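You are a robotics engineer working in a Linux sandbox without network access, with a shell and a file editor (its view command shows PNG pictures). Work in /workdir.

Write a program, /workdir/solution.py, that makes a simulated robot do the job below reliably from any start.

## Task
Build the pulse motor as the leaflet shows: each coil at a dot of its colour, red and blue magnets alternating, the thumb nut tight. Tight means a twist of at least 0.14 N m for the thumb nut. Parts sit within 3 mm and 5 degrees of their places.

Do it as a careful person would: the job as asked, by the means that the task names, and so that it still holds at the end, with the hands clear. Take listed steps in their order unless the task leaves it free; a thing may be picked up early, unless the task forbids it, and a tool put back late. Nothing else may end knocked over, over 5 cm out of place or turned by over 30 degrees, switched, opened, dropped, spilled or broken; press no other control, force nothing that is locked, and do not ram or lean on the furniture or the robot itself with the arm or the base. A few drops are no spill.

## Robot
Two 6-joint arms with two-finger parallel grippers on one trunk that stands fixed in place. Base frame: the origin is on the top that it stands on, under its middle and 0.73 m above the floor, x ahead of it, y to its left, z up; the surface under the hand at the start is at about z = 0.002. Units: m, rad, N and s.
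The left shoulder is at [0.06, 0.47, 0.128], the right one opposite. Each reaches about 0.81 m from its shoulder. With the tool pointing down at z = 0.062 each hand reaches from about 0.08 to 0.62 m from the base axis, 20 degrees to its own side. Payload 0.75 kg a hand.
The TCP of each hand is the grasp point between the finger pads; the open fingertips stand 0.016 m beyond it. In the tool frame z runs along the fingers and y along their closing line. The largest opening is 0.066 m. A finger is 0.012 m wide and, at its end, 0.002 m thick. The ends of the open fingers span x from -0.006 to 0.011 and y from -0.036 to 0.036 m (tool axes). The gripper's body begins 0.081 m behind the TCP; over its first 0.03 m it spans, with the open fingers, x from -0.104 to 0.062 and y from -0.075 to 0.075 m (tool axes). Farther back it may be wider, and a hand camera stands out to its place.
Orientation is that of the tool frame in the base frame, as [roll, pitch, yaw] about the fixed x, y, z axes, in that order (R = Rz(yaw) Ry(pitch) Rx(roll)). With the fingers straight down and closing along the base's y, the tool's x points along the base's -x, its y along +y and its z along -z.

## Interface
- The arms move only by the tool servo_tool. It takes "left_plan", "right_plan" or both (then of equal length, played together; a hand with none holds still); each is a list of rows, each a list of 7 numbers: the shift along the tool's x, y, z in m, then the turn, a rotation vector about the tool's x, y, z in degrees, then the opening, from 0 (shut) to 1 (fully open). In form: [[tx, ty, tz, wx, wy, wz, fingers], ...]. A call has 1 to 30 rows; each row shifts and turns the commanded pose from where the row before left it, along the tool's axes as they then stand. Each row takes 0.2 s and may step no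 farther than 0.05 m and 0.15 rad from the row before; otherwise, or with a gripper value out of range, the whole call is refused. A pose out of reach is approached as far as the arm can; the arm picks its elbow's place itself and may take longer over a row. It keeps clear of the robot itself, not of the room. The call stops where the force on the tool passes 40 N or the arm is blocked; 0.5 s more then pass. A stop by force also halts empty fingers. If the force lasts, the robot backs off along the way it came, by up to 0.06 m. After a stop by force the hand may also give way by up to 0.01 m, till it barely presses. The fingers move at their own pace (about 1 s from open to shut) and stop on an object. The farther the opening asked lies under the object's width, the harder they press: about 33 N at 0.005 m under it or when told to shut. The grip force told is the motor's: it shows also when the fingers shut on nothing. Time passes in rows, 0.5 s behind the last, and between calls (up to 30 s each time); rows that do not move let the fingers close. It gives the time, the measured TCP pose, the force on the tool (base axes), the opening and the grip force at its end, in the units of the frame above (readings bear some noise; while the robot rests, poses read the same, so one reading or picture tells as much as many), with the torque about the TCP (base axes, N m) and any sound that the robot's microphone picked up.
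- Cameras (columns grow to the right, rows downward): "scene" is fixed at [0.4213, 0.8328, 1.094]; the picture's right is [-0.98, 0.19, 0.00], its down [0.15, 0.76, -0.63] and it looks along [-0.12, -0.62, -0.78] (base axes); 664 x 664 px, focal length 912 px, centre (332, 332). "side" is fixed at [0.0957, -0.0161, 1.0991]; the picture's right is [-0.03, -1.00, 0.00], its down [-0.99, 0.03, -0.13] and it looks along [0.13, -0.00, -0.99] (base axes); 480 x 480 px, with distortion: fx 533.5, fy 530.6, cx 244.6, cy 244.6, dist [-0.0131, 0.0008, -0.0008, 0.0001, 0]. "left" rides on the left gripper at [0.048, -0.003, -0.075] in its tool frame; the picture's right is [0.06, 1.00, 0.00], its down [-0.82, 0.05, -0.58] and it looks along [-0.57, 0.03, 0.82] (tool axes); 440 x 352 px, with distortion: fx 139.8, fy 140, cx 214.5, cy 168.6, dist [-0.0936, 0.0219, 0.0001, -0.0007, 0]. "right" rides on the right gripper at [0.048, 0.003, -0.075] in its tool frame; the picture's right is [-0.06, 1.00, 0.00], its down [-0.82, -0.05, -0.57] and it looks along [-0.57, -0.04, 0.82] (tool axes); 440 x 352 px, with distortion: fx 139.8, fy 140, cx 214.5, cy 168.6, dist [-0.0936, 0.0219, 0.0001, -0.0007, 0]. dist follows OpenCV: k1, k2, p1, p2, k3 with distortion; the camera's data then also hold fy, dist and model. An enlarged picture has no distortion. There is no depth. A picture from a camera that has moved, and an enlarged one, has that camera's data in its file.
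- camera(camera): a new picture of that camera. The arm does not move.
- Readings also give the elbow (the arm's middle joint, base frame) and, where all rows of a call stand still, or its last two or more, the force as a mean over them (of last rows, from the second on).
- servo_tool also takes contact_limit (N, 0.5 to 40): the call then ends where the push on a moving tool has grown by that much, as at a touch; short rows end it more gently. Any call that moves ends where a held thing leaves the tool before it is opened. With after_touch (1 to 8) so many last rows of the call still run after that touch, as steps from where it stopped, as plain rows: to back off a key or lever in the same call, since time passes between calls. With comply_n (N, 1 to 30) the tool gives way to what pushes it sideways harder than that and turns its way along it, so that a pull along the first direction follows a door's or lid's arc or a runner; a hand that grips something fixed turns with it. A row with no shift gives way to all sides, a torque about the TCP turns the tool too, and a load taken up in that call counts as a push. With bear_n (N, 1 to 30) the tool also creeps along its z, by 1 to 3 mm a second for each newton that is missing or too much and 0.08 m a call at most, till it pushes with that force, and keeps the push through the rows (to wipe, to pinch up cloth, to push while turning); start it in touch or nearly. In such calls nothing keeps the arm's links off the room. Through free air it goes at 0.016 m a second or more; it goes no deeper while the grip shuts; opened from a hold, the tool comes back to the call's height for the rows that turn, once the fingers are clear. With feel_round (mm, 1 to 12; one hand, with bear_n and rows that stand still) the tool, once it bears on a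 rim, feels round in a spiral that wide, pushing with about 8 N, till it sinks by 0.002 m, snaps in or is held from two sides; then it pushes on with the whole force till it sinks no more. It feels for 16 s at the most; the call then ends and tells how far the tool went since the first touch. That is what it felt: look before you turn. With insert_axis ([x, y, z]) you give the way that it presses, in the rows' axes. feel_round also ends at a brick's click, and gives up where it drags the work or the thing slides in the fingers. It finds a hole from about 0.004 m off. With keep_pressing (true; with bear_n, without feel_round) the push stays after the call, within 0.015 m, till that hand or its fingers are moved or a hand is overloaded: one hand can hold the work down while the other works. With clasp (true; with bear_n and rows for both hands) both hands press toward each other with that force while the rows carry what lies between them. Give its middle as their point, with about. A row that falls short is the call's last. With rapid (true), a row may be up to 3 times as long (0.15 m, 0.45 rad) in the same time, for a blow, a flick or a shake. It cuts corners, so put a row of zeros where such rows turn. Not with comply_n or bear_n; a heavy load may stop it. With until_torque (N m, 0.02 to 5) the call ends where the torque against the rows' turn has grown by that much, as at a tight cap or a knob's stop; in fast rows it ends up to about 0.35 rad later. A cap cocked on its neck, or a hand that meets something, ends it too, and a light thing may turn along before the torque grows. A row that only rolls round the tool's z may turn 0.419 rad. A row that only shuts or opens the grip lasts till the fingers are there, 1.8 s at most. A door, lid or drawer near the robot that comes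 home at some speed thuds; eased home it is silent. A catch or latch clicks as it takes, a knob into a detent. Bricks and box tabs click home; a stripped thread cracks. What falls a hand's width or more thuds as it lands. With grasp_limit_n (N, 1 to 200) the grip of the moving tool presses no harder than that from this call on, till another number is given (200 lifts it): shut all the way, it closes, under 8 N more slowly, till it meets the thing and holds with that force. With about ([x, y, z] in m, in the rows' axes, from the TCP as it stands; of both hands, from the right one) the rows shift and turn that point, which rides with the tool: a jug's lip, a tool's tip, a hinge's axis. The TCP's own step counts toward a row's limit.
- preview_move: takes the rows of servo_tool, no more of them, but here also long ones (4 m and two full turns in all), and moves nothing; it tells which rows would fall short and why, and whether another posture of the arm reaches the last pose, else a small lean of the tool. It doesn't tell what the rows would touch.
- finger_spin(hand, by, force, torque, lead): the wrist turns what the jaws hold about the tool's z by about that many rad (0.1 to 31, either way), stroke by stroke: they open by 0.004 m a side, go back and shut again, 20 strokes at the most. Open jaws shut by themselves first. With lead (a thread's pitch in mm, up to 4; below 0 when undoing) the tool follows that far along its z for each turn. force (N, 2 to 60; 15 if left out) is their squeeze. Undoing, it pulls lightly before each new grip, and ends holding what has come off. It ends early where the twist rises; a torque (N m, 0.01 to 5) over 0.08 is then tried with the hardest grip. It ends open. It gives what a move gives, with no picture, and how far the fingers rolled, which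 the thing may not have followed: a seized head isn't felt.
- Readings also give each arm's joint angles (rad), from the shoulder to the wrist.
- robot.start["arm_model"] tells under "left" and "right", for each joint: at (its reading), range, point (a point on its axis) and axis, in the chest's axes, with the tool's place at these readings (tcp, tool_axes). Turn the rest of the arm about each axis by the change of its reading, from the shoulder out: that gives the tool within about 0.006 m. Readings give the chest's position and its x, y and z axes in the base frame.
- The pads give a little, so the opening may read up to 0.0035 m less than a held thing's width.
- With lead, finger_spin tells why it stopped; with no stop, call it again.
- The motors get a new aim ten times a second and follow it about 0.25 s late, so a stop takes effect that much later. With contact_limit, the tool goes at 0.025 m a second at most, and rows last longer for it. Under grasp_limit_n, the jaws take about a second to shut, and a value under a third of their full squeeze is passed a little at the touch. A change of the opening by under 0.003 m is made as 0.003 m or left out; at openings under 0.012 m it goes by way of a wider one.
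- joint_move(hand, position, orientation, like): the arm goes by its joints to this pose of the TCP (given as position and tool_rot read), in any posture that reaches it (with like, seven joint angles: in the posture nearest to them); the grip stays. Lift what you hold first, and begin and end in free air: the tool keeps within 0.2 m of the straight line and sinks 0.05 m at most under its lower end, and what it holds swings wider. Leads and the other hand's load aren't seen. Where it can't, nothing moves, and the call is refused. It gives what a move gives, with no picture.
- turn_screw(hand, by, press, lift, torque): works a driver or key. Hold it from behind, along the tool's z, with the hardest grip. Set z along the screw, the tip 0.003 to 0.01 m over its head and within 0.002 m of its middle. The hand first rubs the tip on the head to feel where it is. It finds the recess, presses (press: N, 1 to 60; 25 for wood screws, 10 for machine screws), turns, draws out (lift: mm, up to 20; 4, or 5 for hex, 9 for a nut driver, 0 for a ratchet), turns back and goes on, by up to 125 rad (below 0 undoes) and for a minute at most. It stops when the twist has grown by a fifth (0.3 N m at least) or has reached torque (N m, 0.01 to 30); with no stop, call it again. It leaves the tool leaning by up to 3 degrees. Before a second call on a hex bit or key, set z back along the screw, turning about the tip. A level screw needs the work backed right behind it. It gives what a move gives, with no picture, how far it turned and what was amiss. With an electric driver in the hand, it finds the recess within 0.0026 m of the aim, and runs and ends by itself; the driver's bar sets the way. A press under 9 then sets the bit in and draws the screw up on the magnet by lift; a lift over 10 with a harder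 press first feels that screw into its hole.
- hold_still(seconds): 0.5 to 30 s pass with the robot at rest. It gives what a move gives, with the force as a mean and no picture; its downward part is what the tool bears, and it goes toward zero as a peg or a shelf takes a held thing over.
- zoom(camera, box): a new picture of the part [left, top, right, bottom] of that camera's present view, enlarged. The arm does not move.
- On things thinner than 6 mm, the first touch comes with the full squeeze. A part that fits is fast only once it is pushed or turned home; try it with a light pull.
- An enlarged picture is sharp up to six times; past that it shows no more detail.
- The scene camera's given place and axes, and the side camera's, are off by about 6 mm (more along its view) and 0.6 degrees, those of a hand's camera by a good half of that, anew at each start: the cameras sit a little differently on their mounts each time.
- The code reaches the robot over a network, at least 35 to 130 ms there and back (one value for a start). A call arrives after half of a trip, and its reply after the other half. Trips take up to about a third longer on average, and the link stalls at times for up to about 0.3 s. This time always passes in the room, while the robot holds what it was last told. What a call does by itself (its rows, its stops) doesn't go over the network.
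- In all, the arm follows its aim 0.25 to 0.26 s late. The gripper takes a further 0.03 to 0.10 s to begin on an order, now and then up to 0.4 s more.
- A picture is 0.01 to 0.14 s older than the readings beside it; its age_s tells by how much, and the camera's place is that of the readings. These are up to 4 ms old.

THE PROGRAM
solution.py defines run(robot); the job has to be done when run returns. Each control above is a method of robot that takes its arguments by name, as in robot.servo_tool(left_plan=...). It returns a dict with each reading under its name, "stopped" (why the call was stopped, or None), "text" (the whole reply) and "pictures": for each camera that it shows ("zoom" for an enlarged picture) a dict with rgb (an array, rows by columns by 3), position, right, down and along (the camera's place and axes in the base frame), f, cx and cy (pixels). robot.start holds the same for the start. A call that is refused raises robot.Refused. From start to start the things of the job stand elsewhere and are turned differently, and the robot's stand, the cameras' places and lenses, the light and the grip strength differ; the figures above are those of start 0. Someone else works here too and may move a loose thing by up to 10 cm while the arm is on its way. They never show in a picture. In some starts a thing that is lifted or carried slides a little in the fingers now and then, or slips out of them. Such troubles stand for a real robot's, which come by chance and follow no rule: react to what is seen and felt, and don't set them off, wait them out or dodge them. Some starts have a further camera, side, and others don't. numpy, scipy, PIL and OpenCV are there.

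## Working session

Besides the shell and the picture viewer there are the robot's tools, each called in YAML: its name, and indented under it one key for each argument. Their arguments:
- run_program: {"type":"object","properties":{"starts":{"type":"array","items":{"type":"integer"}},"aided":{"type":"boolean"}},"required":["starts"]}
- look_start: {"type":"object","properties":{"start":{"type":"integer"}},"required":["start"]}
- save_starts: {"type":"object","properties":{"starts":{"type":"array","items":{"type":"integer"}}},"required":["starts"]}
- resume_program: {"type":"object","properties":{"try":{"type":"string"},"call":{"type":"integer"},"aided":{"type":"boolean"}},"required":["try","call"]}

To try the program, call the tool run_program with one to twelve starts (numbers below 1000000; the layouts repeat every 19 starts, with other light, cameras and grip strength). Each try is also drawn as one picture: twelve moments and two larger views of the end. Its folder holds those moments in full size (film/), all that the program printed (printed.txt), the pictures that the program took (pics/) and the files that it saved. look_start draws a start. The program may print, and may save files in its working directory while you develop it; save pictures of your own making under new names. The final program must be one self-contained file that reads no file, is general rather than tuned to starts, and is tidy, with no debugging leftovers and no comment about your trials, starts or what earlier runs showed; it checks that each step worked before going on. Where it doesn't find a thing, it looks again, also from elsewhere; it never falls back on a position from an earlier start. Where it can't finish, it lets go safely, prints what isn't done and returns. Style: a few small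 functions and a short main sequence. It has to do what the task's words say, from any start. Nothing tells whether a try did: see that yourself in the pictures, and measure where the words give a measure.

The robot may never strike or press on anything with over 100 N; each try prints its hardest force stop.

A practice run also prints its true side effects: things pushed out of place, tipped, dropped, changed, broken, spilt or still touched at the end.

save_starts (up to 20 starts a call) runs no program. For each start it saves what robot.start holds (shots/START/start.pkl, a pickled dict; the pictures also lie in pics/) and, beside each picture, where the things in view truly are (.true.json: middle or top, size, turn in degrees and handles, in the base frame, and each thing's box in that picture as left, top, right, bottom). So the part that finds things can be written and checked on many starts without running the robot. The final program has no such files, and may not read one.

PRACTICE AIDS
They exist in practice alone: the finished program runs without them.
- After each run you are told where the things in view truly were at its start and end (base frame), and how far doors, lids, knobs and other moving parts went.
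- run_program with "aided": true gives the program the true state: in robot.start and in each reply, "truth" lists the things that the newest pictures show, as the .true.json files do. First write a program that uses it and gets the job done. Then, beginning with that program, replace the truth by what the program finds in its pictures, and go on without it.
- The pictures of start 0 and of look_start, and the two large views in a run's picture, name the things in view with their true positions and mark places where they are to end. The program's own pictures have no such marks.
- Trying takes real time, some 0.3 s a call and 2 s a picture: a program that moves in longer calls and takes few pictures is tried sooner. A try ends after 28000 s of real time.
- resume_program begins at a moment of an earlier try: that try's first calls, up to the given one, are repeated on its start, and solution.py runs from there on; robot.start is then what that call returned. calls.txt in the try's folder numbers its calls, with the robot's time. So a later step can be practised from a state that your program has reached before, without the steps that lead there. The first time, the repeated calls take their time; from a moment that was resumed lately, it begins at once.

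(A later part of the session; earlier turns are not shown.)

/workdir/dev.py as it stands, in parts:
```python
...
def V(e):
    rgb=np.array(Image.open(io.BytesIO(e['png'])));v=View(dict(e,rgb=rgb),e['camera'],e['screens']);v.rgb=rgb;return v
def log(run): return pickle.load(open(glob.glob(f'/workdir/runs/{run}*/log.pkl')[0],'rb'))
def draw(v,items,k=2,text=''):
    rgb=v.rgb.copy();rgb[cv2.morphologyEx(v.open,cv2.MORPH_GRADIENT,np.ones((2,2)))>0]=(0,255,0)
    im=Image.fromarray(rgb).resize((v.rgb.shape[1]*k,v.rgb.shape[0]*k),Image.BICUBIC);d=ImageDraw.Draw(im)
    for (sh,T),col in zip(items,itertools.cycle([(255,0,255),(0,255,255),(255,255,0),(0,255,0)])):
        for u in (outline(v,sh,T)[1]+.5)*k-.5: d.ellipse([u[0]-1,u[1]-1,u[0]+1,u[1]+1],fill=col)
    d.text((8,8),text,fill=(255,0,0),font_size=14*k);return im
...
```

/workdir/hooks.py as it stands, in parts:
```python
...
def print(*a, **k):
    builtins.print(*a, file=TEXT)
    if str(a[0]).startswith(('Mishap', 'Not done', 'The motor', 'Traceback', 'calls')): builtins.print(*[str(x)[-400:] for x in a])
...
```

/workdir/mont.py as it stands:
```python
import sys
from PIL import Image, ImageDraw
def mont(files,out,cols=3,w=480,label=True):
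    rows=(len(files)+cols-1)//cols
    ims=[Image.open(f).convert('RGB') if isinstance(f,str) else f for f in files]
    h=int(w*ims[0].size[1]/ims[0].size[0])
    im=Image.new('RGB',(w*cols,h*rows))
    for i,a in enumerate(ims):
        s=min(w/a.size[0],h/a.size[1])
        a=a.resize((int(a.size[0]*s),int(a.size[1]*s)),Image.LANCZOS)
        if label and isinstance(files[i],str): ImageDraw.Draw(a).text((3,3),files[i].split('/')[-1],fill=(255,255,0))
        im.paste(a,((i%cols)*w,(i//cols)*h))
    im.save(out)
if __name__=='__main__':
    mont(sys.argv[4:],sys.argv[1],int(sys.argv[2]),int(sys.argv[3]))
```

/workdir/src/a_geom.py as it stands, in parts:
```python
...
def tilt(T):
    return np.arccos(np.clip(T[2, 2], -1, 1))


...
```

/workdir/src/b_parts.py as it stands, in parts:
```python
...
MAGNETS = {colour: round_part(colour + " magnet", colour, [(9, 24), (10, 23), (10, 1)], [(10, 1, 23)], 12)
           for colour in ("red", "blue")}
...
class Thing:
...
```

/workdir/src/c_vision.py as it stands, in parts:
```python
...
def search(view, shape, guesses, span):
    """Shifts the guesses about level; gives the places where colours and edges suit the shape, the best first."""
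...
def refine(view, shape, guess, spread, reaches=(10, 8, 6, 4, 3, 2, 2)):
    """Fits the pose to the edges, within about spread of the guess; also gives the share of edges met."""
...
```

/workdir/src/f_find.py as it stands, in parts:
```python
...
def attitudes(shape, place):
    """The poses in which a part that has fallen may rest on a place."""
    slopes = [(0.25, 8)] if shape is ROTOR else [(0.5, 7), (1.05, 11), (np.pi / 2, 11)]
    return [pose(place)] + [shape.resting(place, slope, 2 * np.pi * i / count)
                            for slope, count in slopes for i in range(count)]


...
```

```bash
cd /workdir && cat src/g_hands.py
```

```text
# ---------------------------------------------------------------- choosing holds

LEANS = [0, -0.2, 0.2, -0.4, 0.4, -0.6, 0.6, -0.75, 0.75, -0.9, 0.9]


@dataclass
class Plan:
    """A part's way in one hand: to a stop on the table, or without one to its seat."""
    cost: float = np.inf
    part: Thing = None
    arm: Arm = None
    held: np.ndarray = None
    stop: np.ndarray = None

    def __lt__(self, other):
        return self.cost < other.cost


def hold(shape, lean, tips):
    """The pose of a part in the tool's frame: between the pads, the nut on the axis that the wrist turns about."""
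    centre = up(PAD[2]) if shape is NUT else pose(PAD)
    return centre @ about_y(np.pi - lean) @ up(-tips - 6 * abs(np.sin(lean)) - PAD[2] * abs(np.cos(lean)))


def best_turn(bench, arm, part, T, held, rise):
    """The cost and the pose of a part at T when it is turned about its axis as suits the hand best."""
    options = []
    for turned in (T @ about_z(angle) for angle in TURNS):
        tool = turned @ inv(held)
        if abs(tool[2, 1]) < 0.2 and apply(tool, PALM)[:, 2].min() > 10:
            leeway = min(arm.leeway(tool), arm.leeway(up(rise) @ tool))
            cost = 4 * max(0, 0.2 - leeway) + 0.05 * abs(arm.inverse(tool) - arm.joints)[5] + abs(tool[2, 1])
            options += [(cost, turned, tool)] * int(leeway > 0)
    if not options:
        return np.inf, T
    points = hand(part.shape.grip[0] + 10)
    room = bench.clearance(np.array([apply(tool, points) for _, _, tool in options]), part)
    costs = [option[0] for option in options] + np.where(room > 0, 5 / (1 + np.clip(room, 0, 12)), np.inf)
    return costs.min(), options[costs.argmin()][1]


def plan_move(bench, part, start, goal, rise, holds):
    """The cheapest plan that brings a part from one pose to another in one of these holds."""
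    best = Plan()
    for held in holds:
        for arm in bench.arms:
            cost = 3 * (np.pi - tilt(held)) + 0.1 * (arm not in bench.out)
            for T, height in ((start, 35), (goal, rise)):
                if cost < best.cost:
                    cost += best_turn(bench, arm, part, T, held, height)[0]
            best = min(best, Plan(cost, part, arm, held))
    return best


def plan_fit(bench, part, start, seat):
    holds = [hold(part.shape, lean, part.shape.grip[1]) for lean in ([0] if part.shape is NUT else LEANS)]
    return plan_move(bench, part, start, bench.seat_pose(seat), seat.mouth + 14, holds)


def plan_stop(bench, part, start, stop):
    leans = LEANS if tilt(stop) < 1 else [side * lean for lean in (1.2, 1.57, 2, 2.35) for side in (1, -1)]
    holds = [hold(part.shape, lean, min(part.shape.grip[1], 4)) for lean in leans]
    return replace(plan_move(bench, part, start, stop, 35, holds), stop=stop)


def free_places(bench, part):
    """Places on the table with room for the part and the fingers, those that both hands reach best first."""
    grid = np.mgrid[120:481:30, -240:241:30, 1:2].reshape(3, -1).T
    grid = grid[bench.clearance(grid[:, None] + (0, 0, 10), part) > part.shape.radius + 22]
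    return tiles_near(np.array([200, 0]), grid)


def plan_relay(bench, part, seat):
    """For a part that no hand can bring to its seat in one go: a plan to stand it, or else lay it, on the table."""
    plans, places = [Plan()], free_places(bench, part)
    stops = [(pose(place), None) for place in places[:30]]
    stops += [(part.shape.resting(place, np.pi / 2, heading), pose(place))
              for place in places[:30:3] for heading in TURNS[::6]]
    for stop, upright in stops:
        plan = plan_stop(bench, part, part.pose, stop) if len(plans) < 5 else Plan()
        if plan.arm:
            rest = plan_fit(bench, part, stop, seat) if upright is None else plan_stop(bench, part, stop, upright)
            plans += [replace(plan, cost=plan.cost + rest.cost + 5 * tilt(stop))] if rest.arm else []
    return min(plans)


# ---------------------------------------------------------------- taking and placing parts

def holds_on(arm):
    return arm.load is not None and arm.gap > arm.load.shape.grip[0] - 6


def check_load(arm):
    """Measures how the part lies between the fingers."""
    shape, guess = arm.load.shape, arm.tool() @ arm.load.pose
    if not holds_on(arm):
        raise Trouble(f"the {shape.name} is not in the hand")
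    view = arm.look(around(guess, min(shape.radius, 22) + 7, -9, shape.height + 4))
    guesses = [arm.tool() @ pose(PAD) @ pose((0, 0, slide), (0, swing, 0)) @ inv(pose(PAD)) @ arm.load.pose
               for slide in (0, -4, 4, 8) for swing in ((0, -0.1, 0.1, -0.2, 0.2) if shape is ROTOR else (0, -0.3, 0.3))]
    T = best_fit(view, shape, guesses, 6, (3, 3, 3, 0.1, 0.1, 0.1), 0.55)
    if T is None:
        raise Trouble(f"the {shape.name} does not show in the hand")
    print('  load', twist(inv(pose(PAD)) @ inv(arm.tool()) @ T @ inv(arm.load.pose) @ pose(PAD)) * [1, 1, 1, 57, 57, 57], round(arm.gap, 1))  #D
    arm.load.pose = inv(arm.tool()) @ T


def reach(bench, arm, part, held):
    """Looks at a part from close above and brings the open fingers down beside it; gives its pose."""
    held = held @ inv(best_turn(bench, arm, part, part.pose, held, 35)[1]) @ part.pose
    arm.opening = part.shape.grip[0] + 12
    bench.travel(arm, up(38 - part.shape.grip[1]) @ part.pose @ inv(held))
    bench.loose.remove(part)
    T = measure(arm, part.shape, heights(part.pose), 9)
    if T is None or tilt(inv(part.pose) @ T) > 0.35:
        raise Trouble(f"the {part.shape.name} is not where it was")
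    print('  seen', twist(inv(part.pose) @ T) * [1, 1, 1, 57, 57, 57], T[:3, 3])  #D
    part.pose = steadied(T, 0.04)
    grasp = part.pose @ inv(held)
    grasp = up(max(0, part.hull[:, 2].min() + 2 - apply(grasp, hand(arm.opening))[:, 2].min())) @ grasp
    arm.move(up(1.5) @ grasp, 8)
    if arm.settle(PAD, apply(grasp, PAD)) > 4:
        raise Trouble(f"the fingers do not get down beside the {part.shape.name}")
    print('  at', apply(inv(grasp) @ arm.tool(), PAD) - PAD)  #D
    return grasp


def height_over(arm, goal):
    return (arm.tool() @ arm.load.pose - goal)[2, 3]


def sink(arm, goal, height):
    """Eases the held part down over the goal, pressing lightly at most; gives whether it got below that height."""
    behind = 0
    while height_over(arm, goal) > height and behind < (15 if arm.push < 10 else 6):
        before = height_over(arm, goal)
        arm.nudge(arm.load.pose[:3, 3], goal[:3, 3] + (0, 0, before - 3))
        behind = max(0, behind + 2.4 - (before - height_over(arm, goal)))
        print('   sink', apply(arm.tool(), arm.load.pose[:3, 3]) - goal[:3, 3], arm.reply[arm.side + '_wrist_force'])  #D
    return height_over(arm, goal) <= height


def hover(bench, arm, T, height):
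    """Holds the part at a height over a pose; gives that pose, turned as the part is."""
    cost, goal = best_turn(bench, arm, arm.load, T, arm.load.pose, height)
    if cost == np.inf:
        raise Trouble(f"the {arm.load.shape.name} cannot get there in this hold")
    bench.travel(arm, up(height) @ goal @ inv(arm.load.pose))
    return goal


def release(bench, arm, part, room):
    """Opens the hand by that much, draws it up and notes where the part then is."""
    grasp, arm.load = arm.tool(), None
    arm.fingers(part.shape.grip[0] + room)
    arm.move(up(35) @ grasp, 12)
    T = measure(arm, part.shape, heights(part.pose), 6, least=0.5)
    if T is None:
        raise Trouble(f"the {part.shape.name} has not stayed where it was put")
    print('  placed', twist(inv(part.pose) @ T) * [1, 1, 1, 57, 57, 57], 'tilt %.1f' % np.degrees(tilt(T)))  #D
    part.pose = steadied(T, 0.04)
    bench.loose.append(part)


def carried(arm):
    return Thing(arm.load.shape, arm.tool() @ arm.load.pose)


def lower(bench, arm, goal):
    """Stands the held part down at a pose just below it."""
    arm.move(up(3) @ goal @ inv(arm.load.pose), 6)
    sink(arm, goal, -4)
    release(bench, arm, carried(arm), 14)


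def take(bench, plan):
    """Grasps a part and lifts it a little; puts it back if it slides too far in the fingers."""
    arm, part, grasp = plan.arm, plan.part, reach(bench, plan.arm, plan.part, plan.held)
    arm.fingers(0)
    arm.load = Thing(part.shape, inv(grasp) @ part.pose)
    arm.move(up(15) @ grasp, 8)
    check_load(arm)
    if norm(apply(grasp, arm.load.middle) - part.middle) > 6:
        lower(bench, arm, part.pose)
        raise Trouble(f"the {part.shape.name} slid in the fingers")


def set_down(bench, arm, stop):
    goal = hover(bench, arm, stop, 25)
    with suppress(Trouble):
        check_load(arm)
    lower(bench, arm, goal)


def present(bench, arm, seat):
    """Holds the part just over the mouth of its seat; gives the pose in which it is to end."""
    sight(bench, arm)
    goal, host = hover(bench, arm, bench.seat_pose(seat), seat.mouth + 14), bench.motor[-1]
    if seat.shape is NUT:
        back = -STROKE - arm.wound()
        arm.roll(back)
        goal = goal @ about_z(-back)
    T = measure(arm, host.shape, [host.pose], 4, least=0.35)
    print('  again', None if T is None else twist(inv(host.pose) @ T) * [1, 1, 1, 57, 57, 57], None if T is None else apply(T, seat.place) - goal[:3, 3])  #D
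    if T is None or norm((apply(T, seat.place) - goal[:3, 3])[:2]) > 4:
        raise Trouble(f"the {host.shape.name} has moved")
    goal[:3, 3] = apply(T, seat.place)
    check_load(arm)
    arm.move(up(seat.mouth + 3) @ goal @ inv(arm.load.pose), 3)
    return goal


def put(bench, arm, seat):
    """Slides the held part home and lets go of it."""
    goal = present(bench, arm, seat)
    if not sink(arm, goal, seat.mouth - 5):
        raise Trouble(f"the {seat.shape.name} does not slide on")
    arm.move(up(-2) @ goal @ inv(arm.load.pose), 6)
    if not sink(arm, goal, 1.5) and height_over(arm, goal) > 4:
        raise Trouble(f"the {seat.shape.name} does not go home")
    release(bench, arm, carried(arm), 10 if any(seat.place[:2]) else 18)


# ---------------------------------------------------------------- the thumb nut

STROKE, SNUG, TIGHT, WELL_TIGHT = 2.85, 0.08, 0.16, 0.22  # half a stroke of the wrist; twists in N m


def start_nut(bench, arm, seat):
    """Sets the held nut on the shaft, gives it a first turn and lets go of it."""
    goal = present(bench, arm, seat)
    arm.settle(arm.load.pose[:3, 3], apply(goal, (0, 0, seat.mouth + 3)))
    if not sink(arm, goal, seat.mouth - 0.5) and height_over(arm, goal) > seat.mouth + 3:
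        raise Trouble("the thumb nut does not get down to the thread")
    nut, arm.load = carried(arm), None
    arm.roll(2 * STROKE, 0.2, until_torque=SNUG)
    arm.move(arm.tool())
    release(bench, arm, nut, 14)


def regrip(arm, nut, held):
    """Winds the open hand back and shuts it on the nut; gives the torque that the wrist's own friction showed."""
    arm.fingers(NUT.grip[0] + 14)
    arm.roll(-STROKE - 0.05 - arm.wound())
    nut.pose = measure(arm, NUT, heights(level(nut.pose)), 6)
    if nut.pose is None:
        raise Trouble("the thumb nut is not where it was")
    grasp = level(arm.tool() @ held)
    grasp[:3, 3] = nut.pose[:3, 3]
    arm.move(grasp @ inv(held))
    arm.settle(held[:3, 3], nut.pose[:3, 3])
    arm.roll(0.05)
    friction = arm.torque
    arm.fingers(0)
    return friction


def tighten(bench, nut, seat):
    """Runs the nut down stroke by stroke, slowly near the collar, then twists it tight in small steps."""
    plan, frictions, snug = plan_fit(bench, nut, level(nut.pose), seat), [], False
    if not plan.arm:
        raise Trouble("no hand can get at the thumb nut")
    arm = plan.arm
    reach(bench, arm, nut, plan.held)
    for _ in range(12):
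        frictions.append(regrip(arm, nut, plan.held))
        height, twists = (nut.pose - bench.seat_pose(seat))[2, 3], [0]
        print('  nut', apply(inv(bench.seat_pose(seat)), nut.pose[:3, 3]), 'tilt %.1f' % np.degrees(tilt(nut.pose)), 'friction', frictions[-1], 'gap %.1f' % arm.gap, arm.reply[arm.side + '_grasp_force'], 'call', arm.robot.n)  #D
        while snug and height < 3.5 and len(twists) < 9 and twists[-1] < WELL_TIGHT:
            arm.roll(0.05)
            twists.append(arm.torque - np.mean(frictions))
            print('  twist %.2f' % twists[-1])  #D
        if max(twists) > TIGHT:
            return release(bench, arm, nut, 14)
        snug = not arm.roll(STROKE - arm.wound(), 0.4 if height > 4.5 else 0.1, until_torque=SNUG)
    raise Trouble("the thumb nut does not get tight")
```

```bash
cd /workdir && grep -n -E "INJECT|Mishap|found|STATE" runs/015_start2/log.txt | tail -40; python3 dev.py 015_start2 134 135 136 164 167 174 177 183
```

```text
106:STATE t156 156 277.2
110:  found green coil [164.41 111.71  11.13] tilt 0 low 0.1
118:INJECT green coil at [257.48  -3.97 145.58] [('green stator coil', [0.35, 0.162, 0.013], 0), ('green stator coil', [0.218, 0.045, 0.013], 0)]
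119:Mishap: injected drop of the green coil.
121:STATE t182 182 318.0
125:  found green coil [215.16  44.55  13.91] tilt 0 low 2.9
143:STATE s3 208 353.7
162:STATE s4 228 386.0
169:INJECT yellow coil at [484.72 173.46 144.  ] [('yellow stator coil', [0.349, -0.122, 0.029], 0), ('yellow stator coil', [0.488, 0.174, 0.013], 0)]
170:Mishap: injected drop of the yellow coil.
172:STATE t240 240 401.1
176:  found yellow coil [485.75 171.95  13.88] tilt 0 low 2.9
198:STATE s5 270 443.2
219:STATE s6 293 476.6
237:STATE s7 313 506.7
255:STATE s8 333 536.7
273:STATE s9 351 558.5
280:INJECT red magnet at [396.4  -49.83 158.  ] [('red magnet plug', [0.446, -0.021, 0.012], 90), ('red magnet plug', [0.387, -0.054, 0.058], 2)]
281:Mishap: injected drop of the red magnet.
283:STATE t363 363 573.3
299:Mishap: no red magnet is to be seen where a hand can get at it.
301:STATE t447 447 720.6
311:  found red magnet [559.97 484.99   5.6 ] tilt 86 low -5.1
312:  found red magnet [559.76 452.45   8.35] tilt 86 low -2.4
323:Mishap: the red magnet is not where it was.
325:STATE t488 488 780.0
328:Mishap: the left arm stopped: stopped in row 13 (left hand): the force on the tool passed its limit at 40 N (the readings are from after the stop); the commanded pose is now the measured one.
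330:STATE t494 494 795.1
338:Mishap: the red magnet is not where it was.
340:STATE t501 501 802.4
352:  found red magnet [587.31 528.62  13.47] tilt 82 low 2.0
353:  found red magnet [588.47 498.7    5.52] tilt 82 low -6.0
354:  found red magnet [588.34 468.91   6.17] tilt 82 low -5.3
355:  found red magnet [587.39 538.02  11.9 ] tilt 82 low 0.4
378:Mishap: the left arm stopped: stopped in row 10 (left hand): the force on the tool passed its limit at 40 N (the readings are from after the stop); the commanded pose is now the measured one.
380:STATE t522 522 838.2
387:Mishap: the left arm stopped: stopped in row 3 (left hand): the force on the tool passed its limit at 45 N (the readings are from after the stop); the commanded pose is now the measured one.
389:STATE t528 528 848.4
396:Mishap: the left arm stopped: stopped in row 3 (left hand): the force on the tool passed its limit at 44 N (the readings are from after the stop); the commanded pose is now the measured one.
398:STATE t534 534 858.7
```

View /workdir/v/a.png

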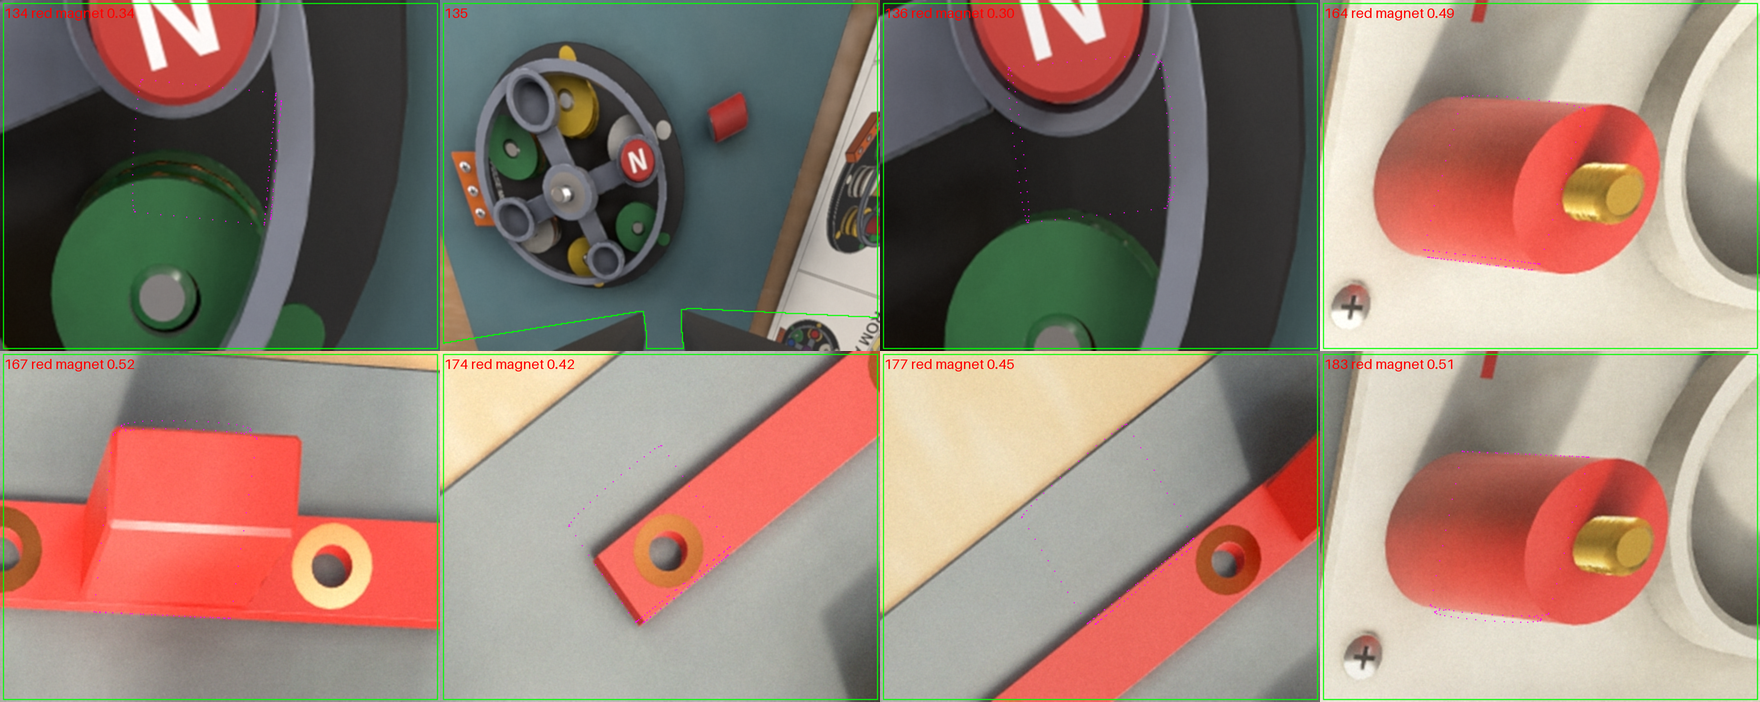

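```bash
cd /workdir && sed -n 280,330p runs/015_start2/log.txt | cut -c1-200; cat > x.py <<'E'
from dev import *
L=log('015_start2'); sh=MAGNETS['red']
ims=[]
for i in (133,135):
    v=V(L[i]); print(v.rgb.shape, v.f, v.camera[:3,3])
    tile=np.array([396,-50,0]) 
    G=attitudes(sh,tile+(0,0,1))
    hits=search(v,sh,G,90)
    it=[]
    for g in hits[:8]:
        T,q=refine(v,sh,g,(3,3,8,*[0.05+0.1*tilt(g)]*3),(4,3,2,2))
        print(i,Thing(sh,g).middle,np.degrees(tilt(g)).round(),Thing(sh,T).middle,round(q,2)); it.append((sh,T))
    ims.append(draw(v,it[:3],2))
mont(ims,'v/a.png',2,880)
E
python3 x.py
```

```text
INJECT red magnet at [396.4  -49.83 158.  ] [('red magnet plug', [0.446, -0.021, 0.012], 90), ('red magnet plug', [0.387, -0.054, 0.058], 2)]
Mishap: injected drop of the red magnet.
   at call 362
STATE t363 363 573.3
   [pic 132 rotor q 0.91 c 1.00]
  host [0.36 0.21 0.56 0.19 1.98 0.49] [341.17 -75.43  44.8 ]
   [pic 134 red magnet q 0.34 c 0.07]
   [pic 136 red magnet q 0.30 c 0.29]
   [pic 141 red magnet q 0.50 c 0.67]
   [pic 142 red magnet q 0.48 c 0.44]
   [pic 143 red magnet q 0.52 c 0.57]
   [pic 144 red magnet q 0.59 c 0.11]
   [pic 148 red magnet q 0.44 c 0.33]
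   [pic 151 red magnet q 0.59 c 0.17]
   [pic 152 red magnet q 0.49 c 0.29]
   [pic 164 red magnet q 0.49 c 1.00]
   [pic 167 red magnet q 0.52 c 1.00]
   [pic 169 red magnet q 0.35 c 0.57]
   [pic 170 red magnet q 0.38 c 0.36]
Mishap: no red magnet is to be seen where a hand can get at it.
   at call 446
STATE t447 447 720.6
   [pic 172 rotor q 0.89 c 1.00]
  host [-0.75 -0.98 -0.58 -0.05 -0.19  0.13] [340.92 -76.65  44.25]
   [pic 174 red magnet q 0.42 c 0.87]
   [pic 175 red magnet q 0.35 c 1.00]
   [pic 176 red magnet q 0.41 c 1.00]
   [pic 177 red magnet q 0.45 c 0.53]
   [pic 183 red magnet q 0.51 c 1.00]
   [pic 189 red magnet q 0.71 c 0.22]
   [pic 190 red magnet q 0.69 c 0.37]
  found red magnet [559.97 484.99   5.6 ] tilt 86 low -5.1
  found red magnet [559.76 452.45   8.35] tilt 86 low -2.4
   [pic 191 red magnet q 0.27 c 0.00]
   [pic 191 red magnet q 0.16 c 0.00]
  magnet end plain 0.0
  ends [-0.96  0.06  0.28]
   [pic 192 red magnet q 0.53 c 0.00]
   [pic 192 red magnet q 0.68 c 0.00]
  magnet end plain 0.0
  ends [-0.93 -0.   -0.36]
red magnet cost 4.7 left lean 43 None call 485
   [pic 193 red magnet q 0.27 c 0.00]
Mishap: the red magnet is not where it was.
   at call 487
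STATE t488 488 780.0
red magnet cost 17.2 left lean 90 [  0.5    0.87   0.   204.25  -9.96  11.  ] call 491
   <493 servo_tool stops so far: 1, the hardest at 40 N | stopped in row 13 (left hand): the force on the tool passed its limit at 40 N (the readings are from after the stop); the commanded pose is no
Mishap: the left arm stopped: stopped in row 13 (left hand): the force on the tool passed its limit at 40 N (the readings are from after the stop); the commanded pose is now the measured one.
   at call 493
STATE t494 494 795.1
(351, 440, 3) 279.0 [392.05 -30.36 280.37]
133 [384.  -56.   12.5] 0.0 [383.9  -56.11   7.58] 0.62
133 [382.5  -59.    15.89] 29.0 [381.65 -59.05  11.85] 0.61
133 [445.5  -20.    15.89] 29.0 [445.4  -20.2   16.29] 0.51
133 [385.5  -59.    15.89] 29.0 [385.5  -59.11  11.94] 0.57
133 [382.5  -56.    15.89] 29.0 [382.63 -56.42  16.78] 0.56
133 [444. -20.  11.] 90.0 [442.68 -19.48  11.12] 0.58
133 [381.   -59.    15.89] 29.0 [382.18 -59.08  17.03] 0.45
133 [444.   -21.5   15.89] 29.0 [442.23 -21.6   15.95] 0.52
(351, 440, 3) 279.0 [400.42 -59.94 283.4 ]
135 [381.  -54.5  12.5] 0.0 [379.77 -54.57   9.61] 0.45
135 [381.   -50.    15.89] 29.0 [381.01 -49.57  15.11] 0.52
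135 [444.  -18.5  11. ] 90.0 [443.11 -18.82  10.37] 0.5
135 [381.   -53.    15.89] 29.0 [380.84 -53.3   16.8 ] 0.44
135 [381.   -53.    15.89] 29.0 [380.9  -52.69  12.62] 0.5
135 [382.5  -50.    15.89] 29.0 [381.64 -48.82  12.2 ] 0.55
135 [445.5  -20.    15.89] 29.0 [445.62 -19.97  14.91] 0.5
135 [381.  -54.5  11. ] 90.0 [381.72 -54.36  10.86] 0.57
```

View /workdir/v/a.png

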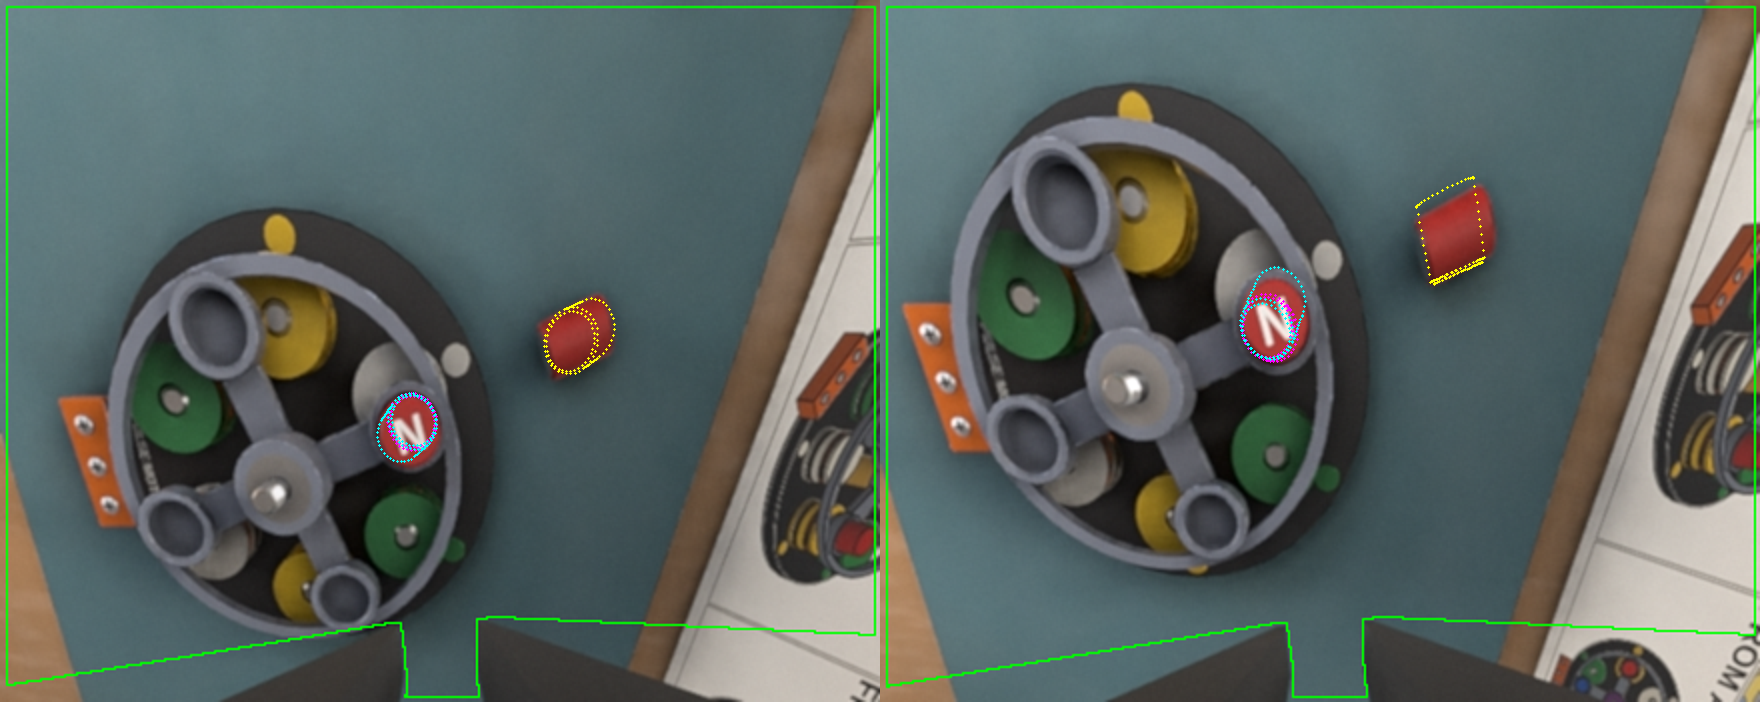

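```bash
cd /workdir && ls runs | wc -l; grep -H -E "INJECT" runs/*/log.txt | sed 's/runs\///; s/\/log.txt//; s/stator //g; s/ plug//g' | cut -c1-190; echo; grep -H -E "^Mishap.*(left the tool|not in the hand|slid in)" runs/*/log.txt | sed 's/runs\///; s/\/log.txt//' | cut -c1-150
```

```text
32
015_start1:INJECT white coil at [319.84  48.73 140.58] [('white coil', [0.411, 0.099, 0.013], 0), ('white coil', [0.292, 0.056, 0.019], 90)]
015_start1:INJECT red magnet at [ 260.12 -114.9   145.05] [('red magnet', [0.119, -0.008, 0.012], 0), ('red magnet', [0.139, 0.007, 0.01], 90)]
015_start2:INJECT green coil at [257.48  -3.97 145.58] [('green coil', [0.35, 0.162, 0.013], 0), ('green coil', [0.218, 0.045, 0.013], 0)]
015_start2:INJECT yellow coil at [484.72 173.46 144.  ] [('yellow coil', [0.349, -0.122, 0.029], 0), ('yellow coil', [0.488, 0.174, 0.013], 0)]
015_start2:INJECT red magnet at [396.4  -49.83 158.  ] [('red magnet', [0.446, -0.021, 0.012], 90), ('red magnet', [0.387, -0.054, 0.058], 2)]
015_start3:INJECT spacer at [423.78 142.94 152.35] [('brass spacer', [0.465, 0.193, 0.015], 0)]
015_start3:INJECT yellow coil at [196.88  24.25 147.26] [('yellow coil', [0.128, 0.041, 0.011], 0), ('yellow coil', [0.387, 0.235, 0.013], 0)]
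015_start3:INJECT green coil at [278.34  25.14 155.3 ] [('green coil', [0.375, -0.018, 0.029], 0), ('green coil', [0.249, 0.07, 0.013], 0)]
015_start4:INJECT yellow coil at [205.11  39.25 142.75] [('yellow coil', [0.171, -0.013, 0.013], 180), ('yellow coil', [0.417, 0.18, 0.013], 0)]
015_start4:INJECT green coil at [262.89  52.41 155.77] [('green coil', [0.275, 0.212, 0.013], 0), ('green coil', [0.208, 0.09, 0.013], 0)]
015_start4:INJECT white coil at [364.42  91.2  143.29] [('white coil', [0.43, 0.095, 0.013], 0), ('white coil', [0.387, 0.137, 0.013], 0)]
015_start4:INJECT green coil at [317.04  55.6  153.08] [('green coil', [0.315, 0.058, 0.013], 0), ('green coil', [0.385, -0.087, 0.029], 0)]
015_start4:INJECT white coil at [347.25   3.99 152.36] [('white coil', [0.393, -0.04, 0.029], 0), ('white coil', [0.364, 0.056, 0.013], 0)]
015_start4:INJECT blue magnet at [ 416.7  -217.06  151.32] [('blue magnet', [0.422, -0.248, 0.014], 0), ('blue magnet', [0.301, -0.045, 0.059], 0)]
015_start5:INJECT yellow coil at [247.5  152.1  147.91] [('yellow coil', [0.179, 0.253, 0.011], 0), ('yellow coil', [0.354, -0.038, 0.029], 0)]
015_start5:INJECT red magnet at [382.6  -25.61 137.52] [('red magnet', [0.375, -0.027, 0.05], 90), ('red magnet', [0.253, -0.248, 0.014], 0)]
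015_start6:INJECT green coil at [334.15 -80.79 141.34] [('green coil', [0.319, -0.051, 0.035], 90), ('green coil', [0.299, 0.192, 0.013], 0)]
015_start6:INJECT white coil at [417.5   69.45 139.31] [('white coil', [0.388, 0.056, 0.019], 90), ('white coil', [0.296, 0.102, 0.013], 0)]
015_start6:INJECT yellow coil at [287.4  -21.13 157.11] [('yellow coil', [0.287, -0.101, 0.029], 0), ('yellow coil', [0.337, 0.054, 0.013], 0)]

014_start16:Mishap: the left arm stopped: stopped in row 1 (left hand): the held thing left the tool; the commanded pose is now the measured one.
014_start19:Mishap: the right arm stopped: stopped in row 1 (right hand): the held thing left the tool; the commanded pose is now the measured one.
015_start2:Mishap: the right arm stopped: stopped in row 5 (right hand): the held thing left the tool; the commanded pose is now the measured one.
015_start3:Mishap: the right arm stopped: stopped in row 7 (right hand): the held thing left the tool; the commanded pose is now the measured one.
```

```bash
cd /workdir; python3 - <<'E'
import json
for s in (2,):
    d=json.load(open(f'/workdir/shots/{s}/pics/000_scene.true.json')) if False else None
import glob
print(glob.glob('/workdir/shots/2/*'),glob.glob('/workdir/shots/2/*/*'))
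E
```

```text
['/workdir/shots/2/start.pkl', '/workdir/shots/2/pics'] ['/workdir/shots/2/pics/000_scene.png', '/workdir/shots/2/pics/000_left.json', '/workdir/shots/2/pics/000_left.png', '/workdir/shots/2/pics/000_side.true.json', '/workdir/shots/2/pics/000_scene.json', '/workdir/shots/2/pics/000_scene.true.json', '/workdir/shots/2/pics/000_right.true.json', '/workdir/shots/2/pics/000_right.png', '/workdir/shots/2/pics/000_left.true.json', '/workdir/shots/2/pics/000_side.json', '/workdir/shots/2/pics/000_right.json', '/workdir/shots/2/pics/000_side.png']
```

```bash
cd /workdir && python3 - <<'E'
import json
d=json.load(open('/workdir/shots/2/pics/000_scene.true.json'))
T=d if isinstance(d,list) else d.get('things',d)
for t in T: print({k:v for k,v in t.items() if k in('name','centre','middle','top','size','turn')})
from PIL import Image
from mont import mont
mont([Image.open(f'/workdir/shots/{s}/pics/000_scene.png') for s in (2,5,6)],'v/a.png',3,600)
E
grep -n -E "INJECT|Mishap|found|STATE" runs/015_start6/log.txt | cut -c1-150 | head -50
```

```text
{'name': 'stator base', 'centre': [0.336, -0.076, 0.047], 'size': [0.158, 0.173, 0.089]}
{'name': 'yellow stator coil', 'centre': [0.137, -0.038, 0.011], 'size': [0.034, 0.034, 0.022]}
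{'name': 'green stator coil', 'centre': [0.35, 0.162, 0.013], 'size': [0.034, 0.034, 0.022]}
{'name': 'white stator coil', 'centre': [0.476, 0.093, 0.013], 'size': [0.034, 0.034, 0.022]}
{'name': 'yellow stator coil', 'centre': [0.489, 0.173, 0.013], 'size': [0.034, 0.034, 0.022]}
{'name': 'green stator coil', 'centre': [0.205, 0.127, 0.013], 'size': [0.034, 0.034, 0.022]}
{'name': 'white stator coil', 'centre': [0.361, 0.082, 0.013], 'size': [0.034, 0.034, 0.022]}
{'name': 'brass spacer', 'centre': [0.27, 0.07, 0.015], 'size': [0.018, 0.018, 0.026]}
{'name': 'magnet rotor', 'centre': [0.342, -0.287, 0.016], 'size': [0.128, 0.128, 0.028]}
{'name': 'red magnet plug', 'centre': [0.465, -0.048, 0.014], 'size': [0.02, 0.02, 0.024]}
{'name': 'blue magnet plug', 'centre': [0.15, -0.282, 0.012], 'size': [0.02, 0.02, 0.024]}
{'name': 'red magnet plug', 'centre': [0.187, 0.025, 0.012], 'size': [0.02, 0.02, 0.024]}
{'name': 'blue magnet plug', 'centre': [0.157, -0.106, 0.012], 'size': [0.02, 0.02, 0.024]}
{'name': 'thrust collar', 'centre': [0.226, 0.195, 0.007], 'size': [0.022, 0.022, 0.01]}
{'name': 'thumb nut', 'centre': [0.383, 0.221, 0.011], 'size': [0.027, 0.027, 0.018]}
{'name': 'terminal nut', 'centre': [0.335, 0.33, 0.011], 'size': [0.027, 0.027, 0.018]}
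29:  found red magnet [438.07   2.12  13.07] tilt 0 low 1.6
31:  found blue magnet [ 430.99 -102.93   12.39] tilt 0 low 0.9
33:  found yellow coil [112.76 -31.61  12.91] tilt 0 low 1.9
37:  found rotor [  95.89 -165.36   16.04] tilt 1 low 1.4
40:  found blue magnet [ 253.59 -298.76   12.95] tilt 0 low 1.4
42:  found red magnet [145.06  87.46  13.1 ] tilt 0 low 1.6
44:  found green coil [226.49  97.07  14.64] tilt 0 low 3.6
46:  found white coil [299.3  100.24  14.46] tilt 0 low 3.5
48:  found yellow coil [437.8  155.36  14.59] tilt 0 low 3.6
50:  found white coil [413.54  71.6   14.32] tilt 0 low 3.3
52:  found spacer [505.7  295.06   9.73] tilt 0 low -3.0
54:  found collar [403.47 217.48   6.61] tilt 0 low 1.9
56:  found thumb nut [455.92 281.23  13.56] tilt 0 low 4.8
58:  found green coil [302.21 190.91  13.29] tilt 0 low 2.3
61:STATE s0 105 174.1
81:STATE s1 126 200.8
100:STATE s2 147 232.4
109:INJECT green coil at [334.15 -80.79 141.34] [('green stator coil', [0.319, -0.051, 0.035], 90), ('green stator coil', [0.299, 0.192, 0.013], 0)]
110:Mishap: injected drop of the green coil.
112:STATE t162 162 253.6
116:  found green coil [321.44 -53.98  34.95] tilt 90 low 17.9
137:Mishap: the green coil does not go home.
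139:STATE t194 194 291.8
154:Mishap: the green coil does not go home.
156:STATE t212 212 310.4
182:STATE s3 246 360.2
189:INJECT white coil at [417.5   69.45 139.31] [('white stator coil', [0.388, 0.056, 0.019], 90), ('white stator coil', [0.296, 0.102, 0.013], 0)]
190:Mishap: injected drop of the white coil.
192:STATE t263 263 380.8
198:  found white coil [391.97  55.46  21.79] tilt 90 low 4.7
216:STATE s4 294 424.2
223:INJECT yellow coil at [287.4  -21.13 157.11] [('yellow stator coil', [0.287, -0.101, 0.029], 0), ('yellow stator coil', [0.337, 0.054, 0.013], 0)]
224:Mishap: injected drop of the yellow coil.
226:STATE t305 305 438.7
230:  found yellow coil [340.4   51.    13.91] tilt 0 low 2.9
250:STATE s5 336 490.7
251:Mishap: no green coil is to be seen where a hand can get at it.
253:STATE t337 337 490.7
261:  found green coil [306.91 -64.83  35.47] tilt 90 low 18.4
262:Mishap: no green coil is to be seen where a hand can get at it.
264:STATE t353 353 513.6
269:  found green coil [307.4  -66.29  34.1 ] tilt 89 low 16.9
270:Mishap: no green coil is to be seen where a hand can get at it.
272:STATE t363 363 526.3
276:  found green coil [306.84 -66.02  35.7 ] tilt 90 low 18.6
277:Mishap: no green coil is to be seen where a hand can get at it.
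279:STATE t372 372 539.1
284:  found green coil [308.15 -65.83  34.83] tilt 90 low 17.8
285:Mishap: no green coil is to be seen where a hand can get at it.
287:STATE t382 382 551.7
```

View /workdir/v/a.png

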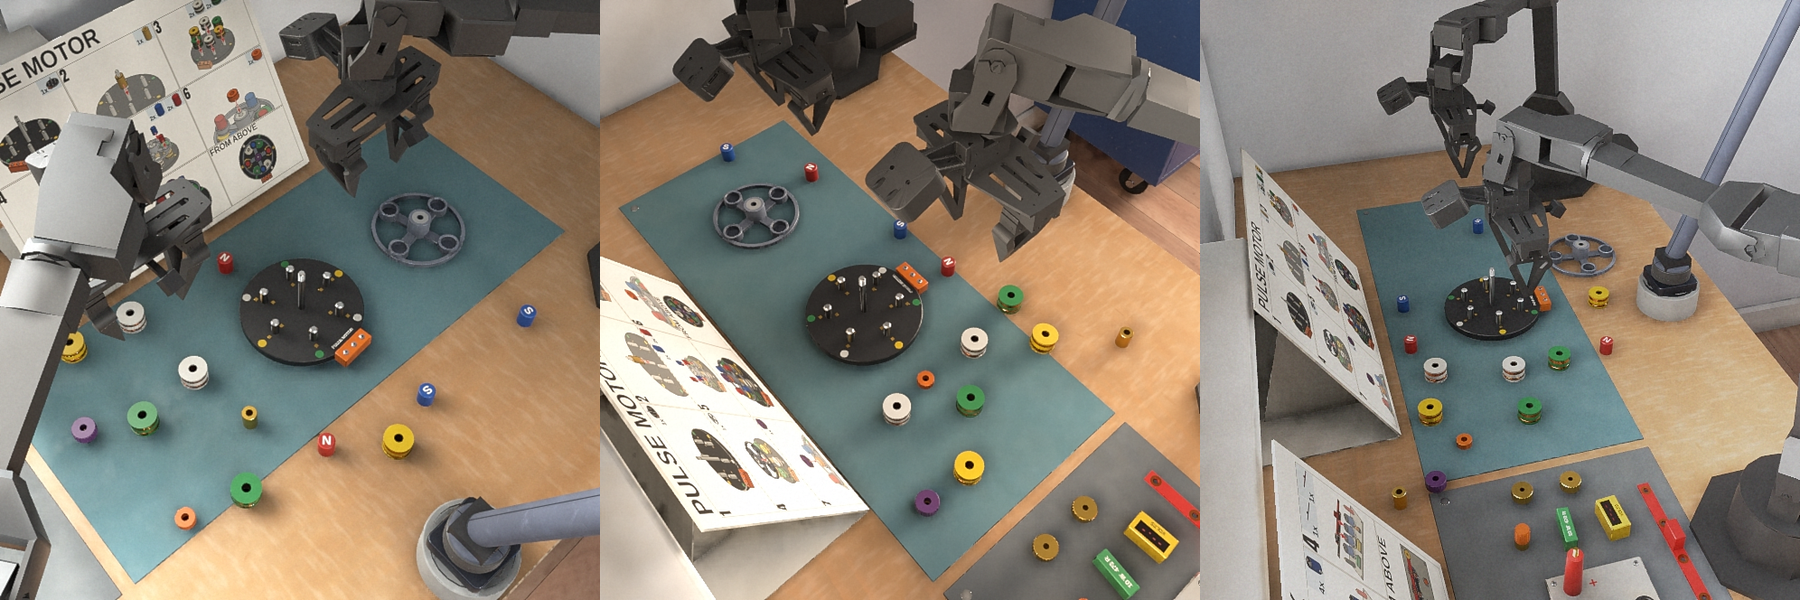

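```bash
cd /workdir && python3 dev.py 015_start2 188 189 190 191 && python3 - <<'E'
from PIL import Image
from mont import mont
import glob
f=sorted(glob.glob('/workdir/runs/015_start2/pics/*scene.png'));print(f)
mont([Image.open('v/a.png')],'v/b.png',1,1760)
mont([Image.open(x) for x in f[-5:-2]],'v/c.png',3,586)
a,b=Image.open('v/b.png'),Image.open('v/c.png');o=Image.new('RGB',(1760,a.height+b.height));o.paste(a,(0,0));o.paste(b,(0,a.height));o.save('v/a.png')
E
```

```text
['/workdir/runs/015_start2/pics/000_scene.png', '/workdir/runs/015_start2/pics/186_scene.png', '/workdir/runs/015_start2/pics/213_scene.png', '/workdir/runs/015_start2/pics/214_scene.png', '/workdir/runs/015_start2/pics/275_scene.png', '/workdir/runs/015_start2/pics/276_scene.png', '/workdir/runs/015_start2/pics/404_scene.png', '/workdir/runs/015_start2/pics/405_scene.png', '/workdir/runs/015_start2/pics/493_scene.png', '/workdir/runs/015_start2/pics/535_scene.png', '/workdir/runs/015_start2/pics/541_scene.png', '/workdir/runs/015_start2/pics/548_scene.png', '/workdir/runs/015_start2/pics/569_scene.png', '/workdir/runs/015_start2/pics/575_scene.png', '/workdir/runs/015_start2/pics/581_scene.png']
```

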